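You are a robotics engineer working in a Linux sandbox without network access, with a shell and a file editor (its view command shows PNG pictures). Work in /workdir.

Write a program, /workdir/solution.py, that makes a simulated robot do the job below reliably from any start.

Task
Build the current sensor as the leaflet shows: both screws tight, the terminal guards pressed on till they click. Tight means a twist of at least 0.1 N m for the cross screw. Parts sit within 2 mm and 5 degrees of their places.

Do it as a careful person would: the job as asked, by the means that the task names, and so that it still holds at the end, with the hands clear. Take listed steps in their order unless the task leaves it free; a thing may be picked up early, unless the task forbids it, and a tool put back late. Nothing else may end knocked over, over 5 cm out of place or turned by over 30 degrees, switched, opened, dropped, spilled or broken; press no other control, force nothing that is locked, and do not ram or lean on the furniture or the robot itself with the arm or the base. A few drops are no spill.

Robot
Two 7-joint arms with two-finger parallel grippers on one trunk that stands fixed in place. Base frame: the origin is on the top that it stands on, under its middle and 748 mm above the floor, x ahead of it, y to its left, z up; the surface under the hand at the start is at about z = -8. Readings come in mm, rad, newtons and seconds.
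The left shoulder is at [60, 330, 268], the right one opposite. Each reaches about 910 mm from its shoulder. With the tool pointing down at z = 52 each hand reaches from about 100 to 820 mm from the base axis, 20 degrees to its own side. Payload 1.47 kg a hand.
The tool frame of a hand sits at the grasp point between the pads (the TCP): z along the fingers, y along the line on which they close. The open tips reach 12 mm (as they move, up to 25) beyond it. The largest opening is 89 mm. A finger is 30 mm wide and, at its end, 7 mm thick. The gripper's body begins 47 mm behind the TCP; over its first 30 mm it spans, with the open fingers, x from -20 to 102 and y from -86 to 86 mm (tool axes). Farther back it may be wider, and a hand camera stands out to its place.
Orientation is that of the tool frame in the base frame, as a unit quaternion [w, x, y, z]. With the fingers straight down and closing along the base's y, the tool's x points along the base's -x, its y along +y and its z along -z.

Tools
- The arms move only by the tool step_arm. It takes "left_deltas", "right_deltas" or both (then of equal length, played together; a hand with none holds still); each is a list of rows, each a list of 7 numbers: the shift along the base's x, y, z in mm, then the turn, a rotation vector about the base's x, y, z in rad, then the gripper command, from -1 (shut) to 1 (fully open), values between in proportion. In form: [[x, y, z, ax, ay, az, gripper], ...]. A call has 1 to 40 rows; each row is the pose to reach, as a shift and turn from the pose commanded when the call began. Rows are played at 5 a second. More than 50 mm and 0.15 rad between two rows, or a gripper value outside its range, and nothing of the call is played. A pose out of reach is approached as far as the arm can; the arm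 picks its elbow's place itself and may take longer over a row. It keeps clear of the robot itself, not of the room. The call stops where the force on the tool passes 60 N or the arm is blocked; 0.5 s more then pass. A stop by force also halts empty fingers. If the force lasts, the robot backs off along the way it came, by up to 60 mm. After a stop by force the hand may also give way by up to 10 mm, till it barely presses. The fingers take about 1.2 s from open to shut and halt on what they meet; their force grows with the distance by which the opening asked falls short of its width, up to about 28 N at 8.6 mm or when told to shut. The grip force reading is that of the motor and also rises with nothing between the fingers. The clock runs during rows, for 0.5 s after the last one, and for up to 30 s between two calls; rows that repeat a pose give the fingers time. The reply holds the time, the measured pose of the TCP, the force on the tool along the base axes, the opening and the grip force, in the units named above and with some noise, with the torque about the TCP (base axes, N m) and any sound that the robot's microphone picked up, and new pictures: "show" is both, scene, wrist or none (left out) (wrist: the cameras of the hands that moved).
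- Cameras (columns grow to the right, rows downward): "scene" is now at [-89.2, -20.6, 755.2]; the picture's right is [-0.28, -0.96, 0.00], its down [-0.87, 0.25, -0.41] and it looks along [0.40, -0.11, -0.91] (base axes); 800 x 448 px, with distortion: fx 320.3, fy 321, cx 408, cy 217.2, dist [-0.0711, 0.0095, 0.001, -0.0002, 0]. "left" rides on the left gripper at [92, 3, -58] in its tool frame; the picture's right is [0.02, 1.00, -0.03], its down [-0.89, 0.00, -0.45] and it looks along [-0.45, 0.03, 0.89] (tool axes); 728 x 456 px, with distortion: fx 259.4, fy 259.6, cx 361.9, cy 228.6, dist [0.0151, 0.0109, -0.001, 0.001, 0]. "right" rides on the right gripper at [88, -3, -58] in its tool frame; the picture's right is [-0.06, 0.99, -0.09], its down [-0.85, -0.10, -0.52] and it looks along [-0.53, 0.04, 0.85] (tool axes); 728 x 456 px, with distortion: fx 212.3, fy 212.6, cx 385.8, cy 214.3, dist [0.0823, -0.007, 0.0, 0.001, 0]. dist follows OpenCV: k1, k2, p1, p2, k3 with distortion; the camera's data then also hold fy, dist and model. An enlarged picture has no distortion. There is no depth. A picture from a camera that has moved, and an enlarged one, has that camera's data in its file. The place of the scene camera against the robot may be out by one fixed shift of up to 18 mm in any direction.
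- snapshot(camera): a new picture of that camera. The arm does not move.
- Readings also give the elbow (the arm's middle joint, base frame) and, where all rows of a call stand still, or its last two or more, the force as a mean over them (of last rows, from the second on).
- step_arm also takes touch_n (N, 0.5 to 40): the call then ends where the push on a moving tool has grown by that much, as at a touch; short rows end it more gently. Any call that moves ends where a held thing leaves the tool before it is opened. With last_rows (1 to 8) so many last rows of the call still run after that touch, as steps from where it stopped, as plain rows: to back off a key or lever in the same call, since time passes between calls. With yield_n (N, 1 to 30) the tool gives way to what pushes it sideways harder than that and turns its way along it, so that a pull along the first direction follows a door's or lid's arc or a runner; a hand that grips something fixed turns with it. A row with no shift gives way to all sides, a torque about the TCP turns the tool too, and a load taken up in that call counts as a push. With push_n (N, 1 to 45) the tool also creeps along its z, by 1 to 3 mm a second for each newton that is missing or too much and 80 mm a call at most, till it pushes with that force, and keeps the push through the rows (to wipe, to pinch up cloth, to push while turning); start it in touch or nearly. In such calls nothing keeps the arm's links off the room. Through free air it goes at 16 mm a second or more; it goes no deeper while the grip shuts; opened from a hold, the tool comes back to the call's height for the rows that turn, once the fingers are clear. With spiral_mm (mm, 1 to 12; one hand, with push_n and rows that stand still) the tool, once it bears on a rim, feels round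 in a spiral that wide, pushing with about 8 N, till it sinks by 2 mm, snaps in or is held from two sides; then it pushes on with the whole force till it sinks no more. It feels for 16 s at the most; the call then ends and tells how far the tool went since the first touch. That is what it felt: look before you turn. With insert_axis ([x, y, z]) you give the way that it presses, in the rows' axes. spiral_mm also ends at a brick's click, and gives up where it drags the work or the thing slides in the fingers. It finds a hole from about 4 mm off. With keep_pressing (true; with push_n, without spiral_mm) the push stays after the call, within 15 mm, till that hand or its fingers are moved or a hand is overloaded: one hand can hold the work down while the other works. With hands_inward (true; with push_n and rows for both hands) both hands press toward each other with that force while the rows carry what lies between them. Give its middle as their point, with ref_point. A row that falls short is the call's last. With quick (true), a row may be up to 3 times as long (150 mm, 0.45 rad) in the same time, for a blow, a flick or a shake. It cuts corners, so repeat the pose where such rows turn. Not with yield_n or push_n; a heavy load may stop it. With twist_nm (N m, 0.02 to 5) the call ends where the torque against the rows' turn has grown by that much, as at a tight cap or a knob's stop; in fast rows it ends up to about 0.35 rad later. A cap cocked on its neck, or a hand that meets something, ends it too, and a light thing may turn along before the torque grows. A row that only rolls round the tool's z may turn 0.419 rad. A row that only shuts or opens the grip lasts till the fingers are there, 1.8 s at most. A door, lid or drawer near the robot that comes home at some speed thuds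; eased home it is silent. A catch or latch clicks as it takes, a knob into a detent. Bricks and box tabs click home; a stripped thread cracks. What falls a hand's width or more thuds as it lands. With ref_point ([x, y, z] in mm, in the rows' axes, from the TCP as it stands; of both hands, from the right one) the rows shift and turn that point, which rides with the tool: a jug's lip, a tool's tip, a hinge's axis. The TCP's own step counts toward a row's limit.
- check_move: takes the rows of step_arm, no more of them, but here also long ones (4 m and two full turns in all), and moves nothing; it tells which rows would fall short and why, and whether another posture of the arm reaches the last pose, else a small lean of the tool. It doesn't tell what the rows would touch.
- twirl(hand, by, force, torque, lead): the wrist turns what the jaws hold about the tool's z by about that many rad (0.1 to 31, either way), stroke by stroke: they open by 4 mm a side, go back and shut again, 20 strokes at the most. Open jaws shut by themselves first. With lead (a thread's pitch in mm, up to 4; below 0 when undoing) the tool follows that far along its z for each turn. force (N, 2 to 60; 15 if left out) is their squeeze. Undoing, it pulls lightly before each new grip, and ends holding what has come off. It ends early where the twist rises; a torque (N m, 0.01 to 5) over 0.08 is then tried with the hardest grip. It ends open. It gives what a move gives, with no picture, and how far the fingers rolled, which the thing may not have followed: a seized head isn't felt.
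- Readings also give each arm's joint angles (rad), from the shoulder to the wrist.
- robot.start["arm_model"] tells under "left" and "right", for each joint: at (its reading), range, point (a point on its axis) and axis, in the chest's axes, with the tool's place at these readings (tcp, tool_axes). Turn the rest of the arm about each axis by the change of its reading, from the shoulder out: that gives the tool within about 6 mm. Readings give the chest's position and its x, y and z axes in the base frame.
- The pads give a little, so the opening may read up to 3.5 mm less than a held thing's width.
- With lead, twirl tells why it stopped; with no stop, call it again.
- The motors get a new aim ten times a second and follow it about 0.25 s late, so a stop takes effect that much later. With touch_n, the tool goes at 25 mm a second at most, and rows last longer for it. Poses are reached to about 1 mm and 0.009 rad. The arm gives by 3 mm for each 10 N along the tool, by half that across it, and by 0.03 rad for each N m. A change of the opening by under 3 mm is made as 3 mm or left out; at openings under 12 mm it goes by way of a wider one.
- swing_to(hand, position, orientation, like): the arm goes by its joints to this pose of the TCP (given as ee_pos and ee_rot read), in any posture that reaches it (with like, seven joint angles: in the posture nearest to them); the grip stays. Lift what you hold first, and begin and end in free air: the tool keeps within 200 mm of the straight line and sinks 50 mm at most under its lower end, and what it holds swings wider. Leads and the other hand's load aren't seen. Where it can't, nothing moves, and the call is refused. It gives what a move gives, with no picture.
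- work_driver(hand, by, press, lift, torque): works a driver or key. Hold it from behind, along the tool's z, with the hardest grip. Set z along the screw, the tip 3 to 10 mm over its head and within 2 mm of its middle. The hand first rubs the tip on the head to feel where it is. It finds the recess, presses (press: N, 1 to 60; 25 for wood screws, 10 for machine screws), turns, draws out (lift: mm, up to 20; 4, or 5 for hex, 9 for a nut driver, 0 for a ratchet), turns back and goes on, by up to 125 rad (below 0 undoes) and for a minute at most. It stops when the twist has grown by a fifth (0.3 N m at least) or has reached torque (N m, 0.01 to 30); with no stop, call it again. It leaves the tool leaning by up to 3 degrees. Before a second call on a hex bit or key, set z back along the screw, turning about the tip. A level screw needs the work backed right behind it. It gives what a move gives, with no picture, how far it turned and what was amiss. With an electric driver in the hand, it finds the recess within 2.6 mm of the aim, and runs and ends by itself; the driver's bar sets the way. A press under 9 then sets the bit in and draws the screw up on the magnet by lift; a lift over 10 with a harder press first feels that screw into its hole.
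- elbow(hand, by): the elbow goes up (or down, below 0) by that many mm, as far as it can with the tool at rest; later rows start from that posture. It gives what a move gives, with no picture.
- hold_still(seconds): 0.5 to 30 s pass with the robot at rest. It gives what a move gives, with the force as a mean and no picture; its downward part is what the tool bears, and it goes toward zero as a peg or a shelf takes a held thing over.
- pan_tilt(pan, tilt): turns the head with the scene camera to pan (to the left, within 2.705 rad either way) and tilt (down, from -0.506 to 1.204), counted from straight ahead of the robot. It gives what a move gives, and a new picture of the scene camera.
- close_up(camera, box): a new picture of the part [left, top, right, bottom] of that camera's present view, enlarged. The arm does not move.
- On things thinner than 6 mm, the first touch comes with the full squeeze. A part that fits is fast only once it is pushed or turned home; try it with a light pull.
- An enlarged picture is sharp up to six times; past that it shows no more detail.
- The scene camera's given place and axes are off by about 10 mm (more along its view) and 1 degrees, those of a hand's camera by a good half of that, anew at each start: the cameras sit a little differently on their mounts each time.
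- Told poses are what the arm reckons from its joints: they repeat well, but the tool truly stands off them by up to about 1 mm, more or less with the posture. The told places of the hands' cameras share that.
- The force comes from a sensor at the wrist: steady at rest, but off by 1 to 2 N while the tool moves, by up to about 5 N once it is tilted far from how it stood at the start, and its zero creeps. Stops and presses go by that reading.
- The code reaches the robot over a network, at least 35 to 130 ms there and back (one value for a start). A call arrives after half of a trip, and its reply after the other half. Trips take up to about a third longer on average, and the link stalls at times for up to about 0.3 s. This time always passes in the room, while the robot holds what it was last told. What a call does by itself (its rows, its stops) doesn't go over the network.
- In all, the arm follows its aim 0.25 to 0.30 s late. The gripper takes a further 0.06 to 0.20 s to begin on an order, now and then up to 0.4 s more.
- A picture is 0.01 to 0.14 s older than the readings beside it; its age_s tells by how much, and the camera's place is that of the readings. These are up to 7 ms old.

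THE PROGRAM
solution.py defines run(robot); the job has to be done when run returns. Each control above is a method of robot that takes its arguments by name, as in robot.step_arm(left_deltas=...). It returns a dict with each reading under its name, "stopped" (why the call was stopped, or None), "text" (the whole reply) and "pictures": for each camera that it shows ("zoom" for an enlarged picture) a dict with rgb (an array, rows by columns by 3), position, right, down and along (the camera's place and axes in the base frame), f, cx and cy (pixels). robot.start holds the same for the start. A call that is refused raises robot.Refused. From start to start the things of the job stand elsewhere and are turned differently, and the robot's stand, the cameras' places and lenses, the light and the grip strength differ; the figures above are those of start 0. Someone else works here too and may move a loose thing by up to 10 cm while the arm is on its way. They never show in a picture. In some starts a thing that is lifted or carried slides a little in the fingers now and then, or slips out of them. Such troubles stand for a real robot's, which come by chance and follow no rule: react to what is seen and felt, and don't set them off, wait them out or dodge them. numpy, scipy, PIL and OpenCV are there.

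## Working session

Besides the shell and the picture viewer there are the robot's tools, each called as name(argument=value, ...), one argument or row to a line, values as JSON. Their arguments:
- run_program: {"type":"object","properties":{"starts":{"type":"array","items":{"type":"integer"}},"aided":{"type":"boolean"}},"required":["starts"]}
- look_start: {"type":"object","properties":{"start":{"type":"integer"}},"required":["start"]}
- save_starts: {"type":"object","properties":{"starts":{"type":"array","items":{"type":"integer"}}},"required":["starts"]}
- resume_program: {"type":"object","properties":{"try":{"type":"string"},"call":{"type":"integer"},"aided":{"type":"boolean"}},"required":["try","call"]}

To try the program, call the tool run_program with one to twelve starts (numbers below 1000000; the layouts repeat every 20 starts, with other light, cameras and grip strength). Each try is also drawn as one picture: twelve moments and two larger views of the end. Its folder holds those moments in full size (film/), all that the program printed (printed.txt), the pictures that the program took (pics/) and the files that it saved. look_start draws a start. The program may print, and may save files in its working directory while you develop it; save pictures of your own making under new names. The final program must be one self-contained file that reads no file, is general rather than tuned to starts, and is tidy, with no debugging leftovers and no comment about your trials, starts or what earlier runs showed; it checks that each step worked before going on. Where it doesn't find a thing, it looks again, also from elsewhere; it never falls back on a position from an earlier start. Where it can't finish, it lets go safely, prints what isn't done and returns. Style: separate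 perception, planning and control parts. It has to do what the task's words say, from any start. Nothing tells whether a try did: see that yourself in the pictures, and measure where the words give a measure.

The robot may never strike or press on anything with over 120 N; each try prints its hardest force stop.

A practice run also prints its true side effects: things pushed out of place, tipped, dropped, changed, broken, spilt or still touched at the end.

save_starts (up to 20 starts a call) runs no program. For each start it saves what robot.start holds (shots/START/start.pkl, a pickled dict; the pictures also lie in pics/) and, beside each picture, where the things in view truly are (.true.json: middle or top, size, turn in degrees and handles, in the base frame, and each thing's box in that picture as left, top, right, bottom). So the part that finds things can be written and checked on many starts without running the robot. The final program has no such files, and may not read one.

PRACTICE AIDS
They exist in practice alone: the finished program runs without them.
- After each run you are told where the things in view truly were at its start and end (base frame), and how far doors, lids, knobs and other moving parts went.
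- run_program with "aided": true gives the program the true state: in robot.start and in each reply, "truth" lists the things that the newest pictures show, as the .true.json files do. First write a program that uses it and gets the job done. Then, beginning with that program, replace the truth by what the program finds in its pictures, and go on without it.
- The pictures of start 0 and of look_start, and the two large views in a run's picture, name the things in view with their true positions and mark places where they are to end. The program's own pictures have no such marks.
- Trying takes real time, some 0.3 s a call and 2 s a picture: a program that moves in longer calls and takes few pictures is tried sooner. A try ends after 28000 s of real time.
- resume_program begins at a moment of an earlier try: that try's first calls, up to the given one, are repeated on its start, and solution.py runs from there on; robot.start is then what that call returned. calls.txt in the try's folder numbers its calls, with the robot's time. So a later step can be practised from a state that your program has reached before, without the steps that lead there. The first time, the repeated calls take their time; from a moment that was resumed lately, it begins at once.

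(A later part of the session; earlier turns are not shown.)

```bash
cd /workdir; cat src/64_handle.py
```

```text
# ----------------------------------------------------------------------------------------------
# The job: finding, taking and laying down
# ----------------------------------------------------------------------------------------------

def survey(rig, world):
    """Finds the loose things with the scene camera; those that it can't see stay as they were."""
    for arm in sorted(rig.arms, key=lambda a: -a.pose[2, 3]):
        arm.park()
    grid = np.array(box_corners(np.arange(-60, 700, 20), np.arange(-640, 641, 20), [0]))
    view = PlanView(rig.scene.mosaic(grid, 4.5), (-80, -660), (700, 660), world.table + 7, 2.0)
    keep([view.picture], 'survey')  # DEV
    world.backdrop = find_backdrop(view, world)
    found = recognise(view, world, [kind for kind in KINDS if len(world.fitted(kind)) < kind.count])
    world.things = [t for t in world.things if world.on_fixture(t.centre) or not in_sight(view.picture, t.centre)]
    world.take_note(found)
    view.blank(*[thing for thing in found if thing.trust > PLAIN])
    world.backdrop = find_backdrop(view, world)
    world.surveyed = True
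    log('survey', *[f'\n   {t.kind.name} {t.trust:.2f} {t.centre.round()} {np.degrees(tilt(t.pose)):.0f}' for t in world.things[2:] if t.seat is None])  # DEV


def search(rig, world, kind):
    """Looks for a thing with the hands' cameras, from one place after the other."""
    for (x, y), arm in itertools.product(((150, 480), (120, 120), (450, 450), (420, 130)), rig.arms):
        middle = np.array([x, y * arm.planner.side, world.table])
        try:
            arm.other.park()
            arm.grip(FULL_GAP)
            arm.travel(arm.view(middle, 0.0, 0.4 if x < 300 else 0.0, 360))
        except Unreachable:
            continue
        arm.rest(1)
        grid = middle + box_corners(*[np.arange(-180, 181, 20)] * 2, [0])
        view = PlanView(arm.camera.mosaic(grid, 4.0), middle[:2] - 200, middle[:2] + 200, world.table + 7, 2.0)
        keep([view.picture], 'search')  # DEV
        view.blank(*[t for t in world.things if t.trust > SURE])
        found = recognise(view, world, [kind])
        log('search', middle, [(t.centre.round(), round(t.trust, 2)) for t in found])  # DEV
        world.take_note([t for t in found if t.trust > 0.45])
        if world.loose(kind):
            return


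def search_sensor(rig, world, kind, poses):
    """Looks for a thing that may have fallen on the sensor, round one of these poses after the other."""
    for T in poses:
        thing = Thing(kind, world.shape(kind), T)
        thing.pose = shifted(T, (world.base.centre - thing.centre) * EZ)
        seen = look_closely(hover(rig, thing), thing, world, 40) > 0.62
        if seen and all(norm(thing.centre - t.centre) > 4 for t in world.fitted(kind)):
            world.take_note([thing])
            return


def locate(rig, world, kind):
    """The loose things of a kind; if none is known, they are looked for."""
    if not world.surveyed:
        survey(rig, world)
    while world.strays:
        stray = world.strays.pop()
        if sum(t.kind is stray.kind and t.trust > SURE for t in world.things) < stray.kind.count:
            search_sensor(rig, world, stray.kind, [stray.pose])
    if not world.loose(kind):
        search(rig, world, kind)
    if not world.loose(kind):
        search_sensor(rig, world, kind, [world.base.pose @ pose(place) for place in box_corners((0, -70, 70), (-35, 35), [0])])
    if not world.loose(kind):
        world.surveyed, world.empty_spots = False, []
        raise Trouble(f"no {kind.name} is to be seen")
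    return world.loose(kind)


def ruled_out(world, thing, how):
    world.empty_spots.append((thing.kind, thing.centre))
    return Lost(thing, how)


def hover(rig, thing):
    """Brings a hand's camera over a thing, unless one is there; gives that arm."""
    for arm in rig.arms:
        if norm((arm.pose[:3, 3] - thing.centre)[:2]) < thing.radius + 15 and arm.pose[2, 2] < -0.8:
            return arm
    views = [(planner.effort(T, 0) + rig.random.uniform(0, 1), arm, T) for arm, planner in rig.planners.items()
             for T in (arm.view(thing.centre, yaw, 0.45, 160 + thing.radius) for yaw in np.arange(8) * np.pi / 4)
             if planner.hand_room(T)[0] > 15]
    if not views:
        raise ruled_out(rig.world, thing, "lies where no camera gets near")
    _, arm, T = min(views, key=first)
    arm.other.park()
    arm.travel(T)
    return arm


def pictures_around(arm, thing, margin):
    """Close-ups of a thing from where the hand is and from two places beside that."""
    here, box = arm.pose, apply(thing.pose, thing.shape.box)
    pictures, side = [arm.camera.close_up(box, margin)], unit(here[:3, 1] * (1, 1, 0))
    for way in (side, -side, np.cross(side, EZ), np.cross(EZ, side)):
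        planner, poses = arm.planner, blend(arm.pose, shifted(here, 45 * way + 5 * EZ), 46)
        if len(pictures) < 3 and planner.hand_room(poses).min() > 12 and planner.follow(arm.joints, poses) is not None:
            arm.play(poses)
            arm.rest(1)
            pictures.append(arm.camera.close_up(box, margin))
    return pictures


def measure_base(arm, world):
    picture = arm.camera.close_up(apply(world.base.pose, world.base.shape.box), 6)
    fit = find_base_again(picture, world)
    keep([picture], 'base', tool=arm.pose, prior=world.base.pose, fit=fit.pose)  # DEV
    log('base', round(fit.support, 2), difference(world.base.pose, fit.pose)[0], round(1e3 * difference(world.base.pose, fit.pose)[1][2]))  # DEV
    if fit.support > 0.4:
        world.move_base(pose(fit.pose[:3, 3], rot(heading(fit.pose) * EZ)))


def look_closely(arm, thing, world, reach=15):
    """Measures a resting thing and its neighbours; gives the share of its edges that the pictures confirm."""
    arm.rest(1)
    if world.on_fixture(thing.centre):
        measure_base(arm, world)
    neighbours = world.near(thing.centre, thing.radius + 45, [thing, world.fixture, world.base, *world.fitted()])
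    wide = arm.camera.close_up(apply(thing.pose, thing.shape.box), 55) if neighbours else None
    for other in neighbours:
        if share_in_view(wide, other) > 0.4:
            fit = find_again(wide, other, 7)
            log('neighbour', other.kind.name, round(fit.support, 2), difference(other.pose, fit.pose)[0])  # DEV
            if fit.support > 0.45:
                other.pose = settled(other.kind, other.shape, unrolled(other.kind, fit.pose), world.table, wide.eye)
    pictures = pictures_around(arm, thing, reach + 5)
    fit = find_resting(pictures, thing, world, reach)
    log('look', thing.kind.name, round(fit.support, 2), fit.pose[:3, 3], difference(thing.pose, fit.pose)[0], round(np.degrees(tilt(fit.pose))), 'views', len(pictures))  # DEV
    keep(pictures, 'look', fit=fit.pose, kind=thing.kind.name, prior=thing.pose, reach=reach, world=world_state(world))  # DEV
    if fit.support > 0.45:
        thing.pose, thing.trust, thing.measured = fit.pose, fit.support, True
    return fit.support


def make_sure_of(arm, thing, world):
    if look_closely(arm, thing, world) <= 0.45:
        raise ruled_out(world, thing, "is not where it seemed to be")


def creep(arm, target, heights, direction=EZ, touch=5.0):
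    """Nears the target in stages, making up for the arm's lag at each; tells whether it met something."""
    return any(arm.move(shifted(target, height * direction), touch_n=touch) for height in heights)


def seize(plan, world, planning):
    """Gets hold of a thing; gives the plan as it stands after a close look, or None if there is none then."""
    arm, thing = plan.arm, plan.thing
    arm.grip(plan.opening)
    arm.travel(backed(plan.tool, min(standoff(world, plan.tool, plan.opening, thing), 50 + thing.radius)), plan.way)
    make_sure_of(arm, thing, world)
    plan = None if burdens(world, thing) else planning({arm: arm.planner}, world, thing)
    if plan is None:
        return None
    log('plan', arm.side, round(plan.cost, 1), 'hold', plan.hold.tool[:3, 3], plan.hold.tool[:3, 2], 'open', round(plan.opening - plan.hold.width), 'to', plan.place[:3, 3], plan.place[2, :3], len(plan.way))  # DEV
    arm.grip(plan.opening)
    arm.travel(backed(plan.tool, 35), plan.way)
    arm.rest(1)
    picture = arm.camera.close_up(apply(thing.pose, thing.shape.box), 6)
    fit = fit_pose([picture], *thing.screen, (1, 1, 0, 0, 0, 0.02), 1.5, screens_round(world, thing))
    keep([picture], 'near', fit=fit.pose, kind=thing.kind.name)  # DEV
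    log('check', round(fit.support, 2), difference(thing.pose, fit.pose)[0])  # DEV
    if fit.support < 0.6 * thing.trust:
        raise Lost(thing, "has been moved")
    thing.pose = fit.pose
    world.homes.setdefault(thing.kind, thing.pose)
    grasp(plan)
    return plan


def take(plan, world, planning):
    """Picks a thing up; gives the plan that was followed, or None if the hand is empty after all."""
    arm = plan.arm
    arm.other.park()
    plan = seize(plan, world, planning)
    if plan is None:
        return None
    hangers = [(thing, inverse(plan.thing.pose) @ thing.pose) for thing in wedged_onto(world, plan.thing)]
    arm.move(arm.planner.raised(arm.pose), 10)
    return pull_off(arm, *hangers[0], world) if hangers else plan


def draw_steadily(arm, direction, length=90.0, pull=16.0):
    """Moves the hand in a direction, only as fast as what it holds gives way to a moderate pull."""
    start, idle = arm.pose, arm.read("ft_force")
    for _ in range(120):
        if (arm.pose - start)[:3, 3] @ direction > length:
            return
        if (idle - arm.read("ft_force")) @ direction > pull:
            arm.rig.call("hold_still", seconds=30)
        else:
            arm.shift(3 * direction)
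    arm.release(18)
    arm.move(backed(arm.pose, 60))
    raise Trouble("two parts do not come apart")


def pull_off(holder, thing, T, world):
    """Draws a thing that sticks in the holder's load at pose T off it with the other hand, and lays both down."""
    puller, load, world.surveyed = holder.other, holder.load, False
    shape, load.shape = load.shape, load.shape.joined(thing.shape, T)
    try:
        holder.travel(presenting_pose(holder.planner, apply(holder.load_pose, T[:3, 3])))
    finally:
        load.shape, load.pose = shape, holder.pose @ holder.load_pose
    thing.pose = load.pose @ T
    plan = plan_moving({puller: puller.planner}, world, thing)
    if plan and seize(plan, world, plan_moving):
        draw_steadily(puller, unit((puller.pose - holder.pose)[:3, 3] * (1, 1, 0)))
        lay_down(puller, world)
    lay_down(holder, world)


def grasp(plan):
    """Brings the open fingers round the thing and shuts them."""
    arm, thing = plan.arm, plan.thing
    creep(arm, plan.tool, (16, 6, 2, 0), -plan.tool[:3, 2])
    log('at grasp', difference(arm.pose, plan.tool)[0])  # DEV
    if norm(difference(arm.pose, plan.tool)[0]) < 2.5:
        arm.grip(0)
    if not max(plan.hold.width - 3.5, 1.5) < arm.gap < plan.hold.width + 2.5:
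        arm.planner.setbacks.append((3, plan.tool))
        arm.grip(plan.opening)
        arm.move(backed(arm.pose, 40))
        raise Lost(thing, "did not come between the fingers")
    arm.load, arm.hold, arm.load_pose = thing, plan.hold, squeezed(inverse(arm.pose) @ thing.pose, plan.hold)


def squeezed(T, hold):
    """The pose in the tool frame that a thing takes when the pads have centred it and turned it square."""
    grip = T @ hold.tool
    square = rot(np.cross(grip[:3, 1], EY)) @ grip[:3, :3]
    return pose(grip[:3, 3] * (1, 0, 1), square) @ inverse(hold.tool)


def measure_load(arm, cameras=()):
    """Finds how the load sits between the fingers now; gives the share of its edges that the pictures confirm."""
    arm.rest(1)
    thing = arm.load
    thing.pose = arm.pose @ arm.load_pose
    pictures = [camera.close_up(apply(thing.pose, thing.shape.box), 8) for camera in (arm.camera, *cameras)]
    fit = find_in_hand(pictures, thing, arm.pose)
    keep(pictures, 'held', tool=arm.pose, prior=thing.pose, fit=fit.pose, kind=thing.kind.name)  # DEV
    log('held', round(fit.support, 2), difference(arm.load_pose, inverse(arm.pose) @ fit.pose)[0], (1e3 * difference(arm.load_pose, inverse(arm.pose) @ fit.pose)[1]).round(), 'at', (inverse(arm.pose) @ fit.pose)[:3, 3])  # DEV
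    if fit.support > 0.4:
        thing.pose, arm.load_pose = fit.pose, inverse(arm.pose) @ fit.pose
    return fit.support


def set_down(arm, tool):
    """Lowers the load toward this tool pose till it bears on something, and lets go."""
    creep(arm, tool, (14, 4, -4), touch=3.0)
    log('laid down', arm.load.kind.name, tool[:3, 3], difference(arm.pose, tool)[0])  # DEV
    thing = arm.load
    arm.release(10)
    arm.move(shifted(backed(arm.pose, 35), 10 * EZ), 15)
    thing.pose = levelled(thing.kind, thing.shape, thing.pose, arm.world.table)


def lay_down(arm, world, place=None):
    """Lays the load on the table, at the given pose or else on a free patch."""
    arm.other.park()
    arm.load.pose = arm.pose @ arm.load_pose
    places = [T for _, T in sorted(free_places(world, arm.load, arm.hold), key=first)]
    tools = [T @ arm.hold.tool for T in [place, *places] if T is not None]
    tools = [T for T in tools if arm.planner.effort(T, LIFT) < np.inf]
    if not tools:
        raise Unreachable(f"there is no place for the {arm.load.kind.name}")
    tool = next((T for T in tools if arm.ways(shifted(T, LIFT * EZ), [T])), tools[0])
    arm.travel(shifted(tool, LIFT * EZ), [tool])
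    set_down(arm, tool)


def push(plan, world):
    """Pushes a thing to the plan's place with the shut fingers."""
    arm, end = plan.arm, plan.place @ plan.hold.tool
    log('push', plan.thing.kind.name, plan.tool[:3, 3], end[:3, 3], plan.tool[:3, 0])  # DEV
    arm.other.park()
    arm.grip(0)
    arm.travel(backed(plan.tool, 50), [plan.tool, end])
    world.surveyed = plan.thing.measured = False
    arm.planner.setbacks.append((3, plan.tool))
    if not creep(arm, plan.tool, (16, 4, 0), touch=3.0) and not arm.move(end, 5, touch_n=8):
        plan.thing.pose = plan.place
    arm.shift(50 * EZ, 12)


def make_way(rig, world, things):
    """Lays one of the things, or a part that lies on or next to it, on a free patch; failing that, pushes it out."""
    on_top = [t for thing in things for t in burdens(world, thing)]
    doubtful = [thing for thing in on_top if not thing.measured]
    for thing in [] if doubtful else on_top + things + parts_round(world, things):
        plan = None if burdens(world, thing) else plan_moving(rig.planners, world, thing)
        log('make way', thing.kind and thing.kind.name, thing.centre, plan and plan.cost)  # DEV
        if plan:
            if plan := take(plan, world, plan_moving):
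                lay_down(plan.arm, world, plan.place)
            return
    thing = (doubtful + things)[0]
    if thing.measured and (plan := plan_pushing(rig.planners, world, thing)):
        push(plan, world)
    else:
        make_sure_of(hover(rig, thing), thing, world)


def fetch(rig, world, kind, planning):
    """Takes a thing of this kind in hand, first one that lies on the sensor; gives the plan that was followed."""
    for _ in range(8):
        things = locate(rig, world, kind)
        things = [t for t in things if world.on_fixture(t.centre)] or things
        plans = [planning(rig.planners, world, thing) for thing in things if not burdens(world, thing)]
        log('plans', [p and (p.arm.side, round(float(p.cost), 1), p.thing.centre.round().tolist()) for p in plans], 'cpu', round(time.process_time()))  # DEV
        plan = cheapest(p for p in plans if p and p.thing.trust > SURE) or cheapest(plans)
        if plan is None:
            make_way(rig, world, things)
        elif plan := take(plan, world, planning):
            return plan
    for planner in rig.planners.values():
        planner.setbacks.clear()
    raise ruled_out(world, things[0], "lies where no hand gets at it")
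```

```bash
cd /workdir; cat src/65_fit.py src/66_drive.py src/68_job.py
```

```text
# ----------------------------------------------------------------------------------------------
# The job: fitting the parts
# ----------------------------------------------------------------------------------------------

NUDGES = [radius * rot(angle * EZ) @ EX for radius, angles in ((0, (0, 0)), (0.8, (0, 4, 2, 6)), (1.5, (1, 5, 3, 7)))
          for angle in np.multiply(angles, np.pi / 4)]


def is_seated(thing, T, world):
    """Whether a part at pose T is as good as on its seat."""
    seat = apply(world.base.pose @ thing.seat, thing.shape.box)
    gaps = cdist(apply(T, thing.shape.box), seat).min(1)
    upright = quarter_turns(thing, T[2, :3]) == 0
    return upright and norm(apply(T, thing.shape.box).mean(0) - seat.mean(0)) < 2.0 and gaps.max() < 3.5


def let_go(arm):
    """Opens the fingers and tells whether the part is gone; a guard that doesn't slide down is taken again."""
    thing = arm.load
    arm.release(3.2 if thing.kind is GUARD else 5)
    if thing.kind is GUARD:
        arm.grip(0)
        arm.load = thing if arm.gap > 5 else None
    return arm.load is None


def insert(arm, seat, stage, world):
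    """Lowers the held part onto its seat and lets go; if it is stopped short, lifts it, looks and tries anew."""
    thing, entry = arm.load, stage.entry * world.scale

    def target(nudge=(0, 0, 0)):
        return world.base.pose @ shifted(seat, nudge) @ inverse(arm.load_pose)

    def height():
        return arm.pose[2, 3] - target()[2, 3]

    def look():
        if measure_load(arm) < 0.3 or norm(rotvec(arm.load_pose @ arm.hold.tool)) > 0.3:
            raise Trouble(f"the {thing.kind.name} has shifted in the fingers")
        measure_base(arm, world)

    top = max(apply(t.pose, t.shape.box)[:, 2].max() for t in [world.base, *world.fitted()])
    clear = top + 6 - apply(world.base.pose @ seat, thing.shape.box)[:, 2].min()
    arm.travel(shifted(target(), (clear + 10) * EZ), [target()])
    if thing.kind is not HOOD:
        look()
        creep(arm, target(), (clear, entry + 6))
    for nudge in NUDGES:
        if thing.kind is HOOD:
            arm.travel(shifted(target(-65 * EY), (clear + 10) * EZ))
            look()
            arm.move(shifted(target(), clear * EZ), 20)
        else:
            look()
        creep(arm, target(nudge), (entry + 3, entry + 1, entry - 2, -1.5), touch=stage.touch)
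        log('crept', difference(arm.pose, target())[0])  # DEV
        if 1.5 <= height() < entry / 2:
            arm.move(shifted(target(nudge), -5 * EZ), 1.0, touch_n=2 * stage.touch)
            log('pushed', difference(arm.pose, target())[0])  # DEV
        if height() < 1.5:
            measure_load(arm)
            if abs(height()) < 3 and tilt(thing.pose @ inverse(seat)) * thing.radius < 2.5 and let_go(arm):
                return
        arm.shift(max((clear if thing.kind is HOOD else entry) + 5 - height(), 4) * EZ, 10)
    arm.planner.setbacks.append((3, target()))
    world.surveyed = False
    for below, number in underneath(stage, seat, world.scale):
        world.fitted_at(below.kind, below.seat(number, world.scale)).secured = False
    raise Trouble(f"the {thing.kind.name} does not go in")


def put_in(plan, stage, world):
    """Puts the held part on its seat and draws the hand back."""
    arm, thing, seat = plan.arm, plan.thing, inverse(world.base.pose) @ plan.place
    insert(arm, seat, stage, world)
    thing.seat = seat
    arm.shift(60 * EZ, 12)


def unseat(thing):
    thing.seat, thing.secured = None, False
    return Trouble(f"the {thing.kind.name} does not sit in its place")


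def confirm(rig, thing, world):
    """Makes sure that a part has stayed on its seat."""
    arm = hover(rig, thing)
    arm.rest(1)
    measure_base(arm, world)
    picture = arm.camera.close_up(apply(thing.pose, thing.shape.box), 8)
    fit = fit_pose([picture], *thing.screen, (0.5, 0.5, 0.5, 0.02, 0.02, 0.02), 1.5, screens_round(world, thing))
    keep([picture], 'seated', prior=thing.pose, fit=fit.pose, kind=thing.kind.name)  # DEV
    log('seated', round(fit.support, 2), *difference(thing.pose, fit.pose))  # DEV
    if fit.support < 0.55 or not is_seated(thing, fit.pose, world):
        if look_closely(arm, thing, world) < 0.4 or not is_seated(thing, thing.pose, world):
            raise unseat(thing)


def come_over(rig, world, tools, opening):
    """Brings the handier arm over one of these tool poses, given in the base's frame; gives the arm and that pose."""
    arm, tool = easiest(rig.planners, [world.base.pose @ T for T in tools])
    within_base = inverse(world.base.pose) @ tool
    arm.other.park()
    arm.grip(opening)
    arm.travel(shifted(tool, 40 * EZ), [tool])
    arm.rest(1)
    measure_base(arm, world)
    return arm, world.base.pose @ within_base


def run_down(rig, screw, world):
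    """Turns a screw that stands in its hole down with the fingers."""
    seat = pose((*screw.seat[:2, 3], HOOD_TOP * world.scale))
    arm, tool = come_over(rig, world, [seat @ Hold(tool_down(2.8 * EZ, k * np.pi / 4), 20).tool for k in range(8)], 20)
    left, stopped = 36.0, "the fingers met something" if creep(arm, tool, (14, 6, 0), touch=3.0) else None
    while left > 3.5 and not stopped:
        reply = rig.call("twirl", hand=arm.side, by=min(left, 31), force=15, lead=0.25)
        left, stopped = left - max(reply["fingers rolled"], 5), reply["stopped"]
    arm.rest()
    arm.shift(40 * EZ, 12)
    arm.rest(1)
    measure_base(arm, world)
    pictures = pictures_around(arm, screw, 10)
    fit, height = find_standing_screw(pictures, screw, world)
    keep(pictures, 'seated', fit=fit.pose, kind='screw')  # DEV
    log('seated', round(fit.support, 2), round(height, 1), fit.pose[:3, 3] - screw_hole(screw, world))  # DEV
    if fit.support < 0.4 or norm((fit.pose[:3, 3] - screw_hole(screw, world))[:2]) > 3:
        raise unseat(screw)
    screw.seat = shifted(seat, height * EZ)


def press_home(rig, guard, world):
    """Presses a guard that sits on its studs with the shut fingers, harder and harder, till it clicks."""
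    y, top = guard.seat[1, 3], (BAR_TOP + GUARD_HEIGHT) * world.scale
    guard.seat = pose((0, y, BAR_TOP * world.scale), guard.seat[:3, :3])
    for x in (0, -30, 30):
        tools = [Hold(tool_down((x, y + 1.5 * np.sign(y), top), yaw), 0).tool for yaw in (0, np.pi)]
        arm, tool = come_over(rig, world, tools, 0)
        met = creep(arm, tool, (14, 6, -3), touch=3.0)
        height = arm.pose[2, 3] - tool[2, 3]
        log('guard height', met, height)  # DEV
        for force in (14, 24, 34, 45) if met and height < 5 else ():
            if not clicked(rig):
                arm.play([arm.pose] * 12, push_n=force)
        log('guard pressed', rig.heard, arm.pose[2, 3] - tool[2, 3], arm.read('ft_force'))  # DEV
        arm.shift(50 * EZ, 12)
        if clicked(rig):
            return
        if not met or height >= 5:
            break
    raise unseat(guard)


def clicked(rig):
    return "snap" in rig.heard or "click" in rig.heard


def fit_part(rig, world, stage, number):
    """Brings a part to the stage's seat of this number, unless one sits there, and secures it."""
    seat = stage.seat(number, world.scale)
    if not world.fitted_at(stage.kind, seat):
        for below in underneath(stage, seat, world.scale):
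            fit_part(rig, world, *below)
        log('=====', stage.kind.name, 'call', SPY[0].n, 'real', round(time.time() - SPY[0].t0)); save_state(rig, world, SPY[0].n)  # DEV
        plan = fetch(rig, world, stage.kind, functools.partial(plan_fitting, seat=seat))
        rig.heard = ""
        put_in(plan, stage, world)
    thing = world.fitted_at(stage.kind, seat)
    if not thing.secured:
        {SCREW: run_down, GUARD: press_home}.get(stage.kind, confirm)(rig, thing, world)
        thing.secured = True


def centre_sensor(rig, world):
    """Slides the sensor by its hood back to where the base stood, if the work has moved it in the fixture."""
    width = np.ptp(world.shape(HOOD).bounds[:, 1])
    holds = [Hold(tool_down((0, 0, HOOD_TOP * world.scale - 7), yaw), width) for yaw in (0, np.pi)]
    for _ in range(3):
        arm, tool = come_over(rig, world, [hold.tool for hold in holds], width + 10)
        shift, spin = difference(world.base.pose, world.base_home)
        log('off centre', shift, spin)  # DEV
        if norm(shift[:2]) < 1.0 and norm(spin) < 0.02:
            return
        if not creep(arm, tool, (14, 4, 0)):
            arm.grip(0)
            arm.move(shifted(world.base_home, -shift[2] * EZ) @ inverse(world.base.pose) @ tool, touch_n=20)
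            arm.grip(width + 10)
        arm.shift(40 * EZ, 12)
# ----------------------------------------------------------------------------------------------
# The job: tightening the screws with the screwdriver
# ----------------------------------------------------------------------------------------------

TWIST, STROKE = 0.22, 2.6


def holds_from_behind(arm):
    return arm.load is not None and arm.load.kind is DRIVER and abs(arm.hold.tool[2, 2]) > 0.9


def hand_over(giver):
    """Passes the screwdriver to the other hand: from a hold across it to one from behind, or back."""
    taker, driver, scale = giver.other, giver.load, giver.world.scale
    back = holds_from_behind(giver)
    side = (giver if back else taker).planner.side
    hold = nose_holds(scale)[0] if back else rear_hold(scale, side)
    plan = Plan(taker, driver, hold, hold.width + 18)
    taker.park()
    giver.travel(meeting_pose(side) @ inverse(giver.load_pose))
    taker.grip(plan.opening)
    taker.travel(backed(meeting_pose(side) @ hold.tool, 100))
    for _ in range(3):
        measure_load(giver, [taker.camera])
        shift, spin = difference(driver.pose, meeting_pose(side))
        if norm(shift) < 6 and norm(spin) < 0.06:
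            break
        giver.move(meeting_pose(side) @ inverse(giver.load_pose), touch_n=5)
        driver.pose = giver.pose @ giver.load_pose
    grasp(plan)
    giver.release(18)
    giver.move(backed(giver.pose, 100))
    giver.park()


def watching_pose(helper, point, world):
    """An easy pose from which the helper's camera sees the point from the side, askew to the base; and that side."""
    planner = helper.lone_planner
    yaws = heading(world.base.pose) + np.add.outer(np.arange(4) * QUARTER, (0.55, 1.0)).ravel()
    views = [(helper.view(point, yaw, 1.05, 250), yaw) for yaw in yaws if np.sin(yaw) * planner.side > 0.55]
    return min(views, key=lambda view: planner.effort(view[0], 0) + 99 * (planner.hand_room(view[0])[0] < 15))


def held_tip(arm):
    """The point of the held screwdriver in the tool frame."""
    return apply(arm.load_pose, arm.load.shape.bounds[0, 2] * EZ)


def measure_tip(arm, screw, world):
    """Finds tip and screw with both hands' cameras; gives the way from the tip to the head, and the head's height."""
    arm.rest(1)
    guess, head = apply(arm.pose, held_tip(arm)), apply(screw.pose, HEAD_HEIGHT * EZ)
    pictures = [arm.other.camera.close_up([head, guess + 15 * EZ], 20), arm.camera.close_up([head, guess + 50 * EZ], 16)]
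    tip = find_tip(pictures, guess, arm.pose, world.scale)
    seen, height = find_screw(pictures, screw, world, tip.pose)
    way = apply(seen.pose, HEAD_HEIGHT * world.scale * EZ) - tip.pose[:3, 3]
    keep(pictures, 'tip', fit=seen.pose, kind='screw', more=[('tip', tip.pose)])  # DEV
    log('tip', round(tip.support, 2), (inverse(arm.pose) @ tip.pose)[:3, 3], 'screw', round(seen.support, 2), round(height, 1), 'way', way)  # DEV
    if min(tip.support, seen.support) < 0.35:
        raise Trouble("the tip of the screwdriver is not to be seen at the screw")
    point = apply(inverse(arm.pose), tip.pose[:3, 3])
    arm.load_pose = turn(np.cross(unit(held_tip(arm)), unit(point))) @ arm.load_pose
    arm.load_pose = shifted(arm.load_pose, point - held_tip(arm))
    screw.pose = seen.pose
    return way, height


def stroke(arm, screw, world):
    """Sets the bit into the screw's head and turns it once under pressure; tells whether the screw is tight."""
    for _ in range(4):
        way, _ = measure_tip(arm, screw, world)
        if norm(way[:2]) < 0.9 and way[2] > -7:
            break
        arm.shift(way + 4.5 * EZ, touch_n=3)
    arm.shift(-12 * EZ, touch_n=3)
    angles = [0, 0, 0, 0, *np.linspace(0, STROKE, 30), STROKE - 0.08, STROKE - 0.08]
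    poses = [swung(arm.pose, apply(arm.pose, held_tip(arm)), -angle * EZ) for angle in angles]
    if "torque" not in (arm.play(poses, push_n=10, twist_nm=TWIST) or ""):
        return False
    arm.shift(6 * EZ)
    way, height = measure_tip(arm, screw, world)
    return norm(way[:2]) < 3.5 and height < 2.5


def drive(arm, screw, world):
    """Turns a screw with the screwdriver till it is tight, while the other hand's camera watches."""
    def above(height, angle=0.0):
        place = screw.pose[:3, 3] + (HEAD_HEIGHT + height + norm(held_tip(arm))) * EZ
        return tool_down(place, yaw - angle) @ turn(np.cross(unit(held_tip(arm)), EZ))

    helper = arm.other
    helper.park()
    view, yaw = watching_pose(helper, screw.pose[:3, 3], world)
    yaw -= min((-QUARTER, QUARTER), key=lambda angle: arm.planner.effort(above(0, angle + STROKE / 2), 35))
    arm.travel(above(35), [above(0), above(0, STROKE)])
    arm.rest(1)
    measure_base(arm, world)
    helper.grip(FULL_GAP)
    helper.travel(view)
    for _ in range(24):
        creep(arm, above(0), (20, 14), touch=3.0)
        screw.tight = stroke(arm, screw, world)
        arm.shift(28 * EZ, 12)
        if screw.tight:
            return
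    raise Trouble("a screw does not get tight")


def tighten_screws(rig, world):
    log('===== tighten', 'call', SPY[0].n, 'real', round(time.time() - SPY[0].t0)); save_state(rig, world, SPY[0].n)  # DEV
    slack = [screw for screw in world.fitted(SCREW) if not screw.tight]
    if slack:
        giver = fetch(rig, world, DRIVER, plan_handing).arm
        hand_over(giver)
        for screw in slack:
            drive(giver.other, screw, world)


def return_driver(rig, world):
    """Makes sure that the screwdriver lies where it was taken from."""
    survey(rig, world)
    driver, home = locate(rig, world, DRIVER)[0], Thing(DRIVER, world.shape(DRIVER), world.homes[DRIVER])
    log('driver off by', driver.centre - home.centre, bearing(driver) - bearing(home))  # DEV
    if norm(driver.centre - home.centre) > 25 or abs(wrap(bearing(driver) - bearing(home))) > 0.25:
        lay_down(fetch(rig, world, DRIVER, plan_returning).arm, world, home.pose)
# ----------------------------------------------------------------------------------------------
# The job as a whole
# ----------------------------------------------------------------------------------------------

def prepare(rig, world):
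    """Finds the fixture and calibrates the cameras on it."""
    rig.turn_head(0.0, 1.15)
    world.fixture.pose = world.base.pose = pose((350, 0, world.table + PLATE_THICKNESS), rot(-QUARTER * EZ))
    for arm in sorted(rig.arms, key=lambda a: -abs(a.pose[1, 3])):
        arm.park()
    T = find_fixture(rig.scene.whole(), world, (100, -550), (700, 550), np.radians(np.arange(-180, 0, 4)), 3)
    if T is None:
        raise Trouble("the fixture is not to be seen")
    world.fixture.pose = world.base.pose = T
    for arm in rig.arms:
        calibrate_hand(arm, world)
        arm.park()
    calibrate_scene(rig.scene, world)
    world.base_home = world.base.pose


def free_hands(rig, world):
    """Lays down whatever the hands hold."""
    for arm in filter(holds_from_behind, rig.arms):
        hand_over(arm)
    for arm in rig.arms:
        if arm.load:
            lay_down(arm, world, world.homes[DRIVER] if arm.load.kind is DRIVER else None)


def persist(step, rig, world, tries=20):
    """Does a step with free hands, and does it anew after trouble or after a picture that made no sense."""
    for _ in range(tries):
        try:
            free_hands(rig, world)
            step(rig, world)
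            return
        except (Trouble, ValueError, cv2.error) as trouble:
            log('TROUBLE', repr(trouble), [f.name for f in traceback.extract_tb(trouble.__traceback__)][1:], 'call', SPY[0].n)  # DEV
            reason = str(trouble)
            if isinstance(trouble, Lost) and all(arm.load is not trouble.thing for arm in rig.arms):
                world.forget(trouble.thing)
    raise Trouble(reason)


def clear_hands(rig, _):
    for arm in rig.arms:
        arm.park()


def steps():
    """The steps of the job in their order, each with its name."""
    yield "finding the base", prepare
    for stage in STAGES:
        for number in range(stage.kind.count):
            yield f"{stage.kind.name} {number + 1}", functools.partial(fit_part, stage=stage, number=number)
        if stage.kind is SCREW:
            yield "tightening the screws", tighten_screws
            yield "putting the screwdriver back", return_driver
    yield "centring the sensor in the fixture", centre_sensor


def build(rig, world, to_do):
    try:
        while to_do:
            persist(to_do[0][1], rig, world)
            del to_do[0]
        print("The current sensor is built.")
    except Trouble as trouble:
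        print(f"Gave up because {trouble}. Not done: {', '.join(name for name, _ in to_do)}.")


def finish(rig, world):
    """Leaves the hands empty and clear; a load for which there is no better place is set straight down."""
    try:
        persist(clear_hands, rig, world)
    except Trouble as trouble:
        print(f"The hands could not be parked: {trouble}.")
        for arm in rig.arms:
            with contextlib.suppress(Trouble):
                if arm.load:
                    set_down(arm, shifted(arm.pose, (world.table - arm.pose[2, 3]) * EZ))


def run(robot):
    world = World()
    rig = Rig(robot, world)
    build(rig, world, list(steps()))
    finish(rig, world)
```

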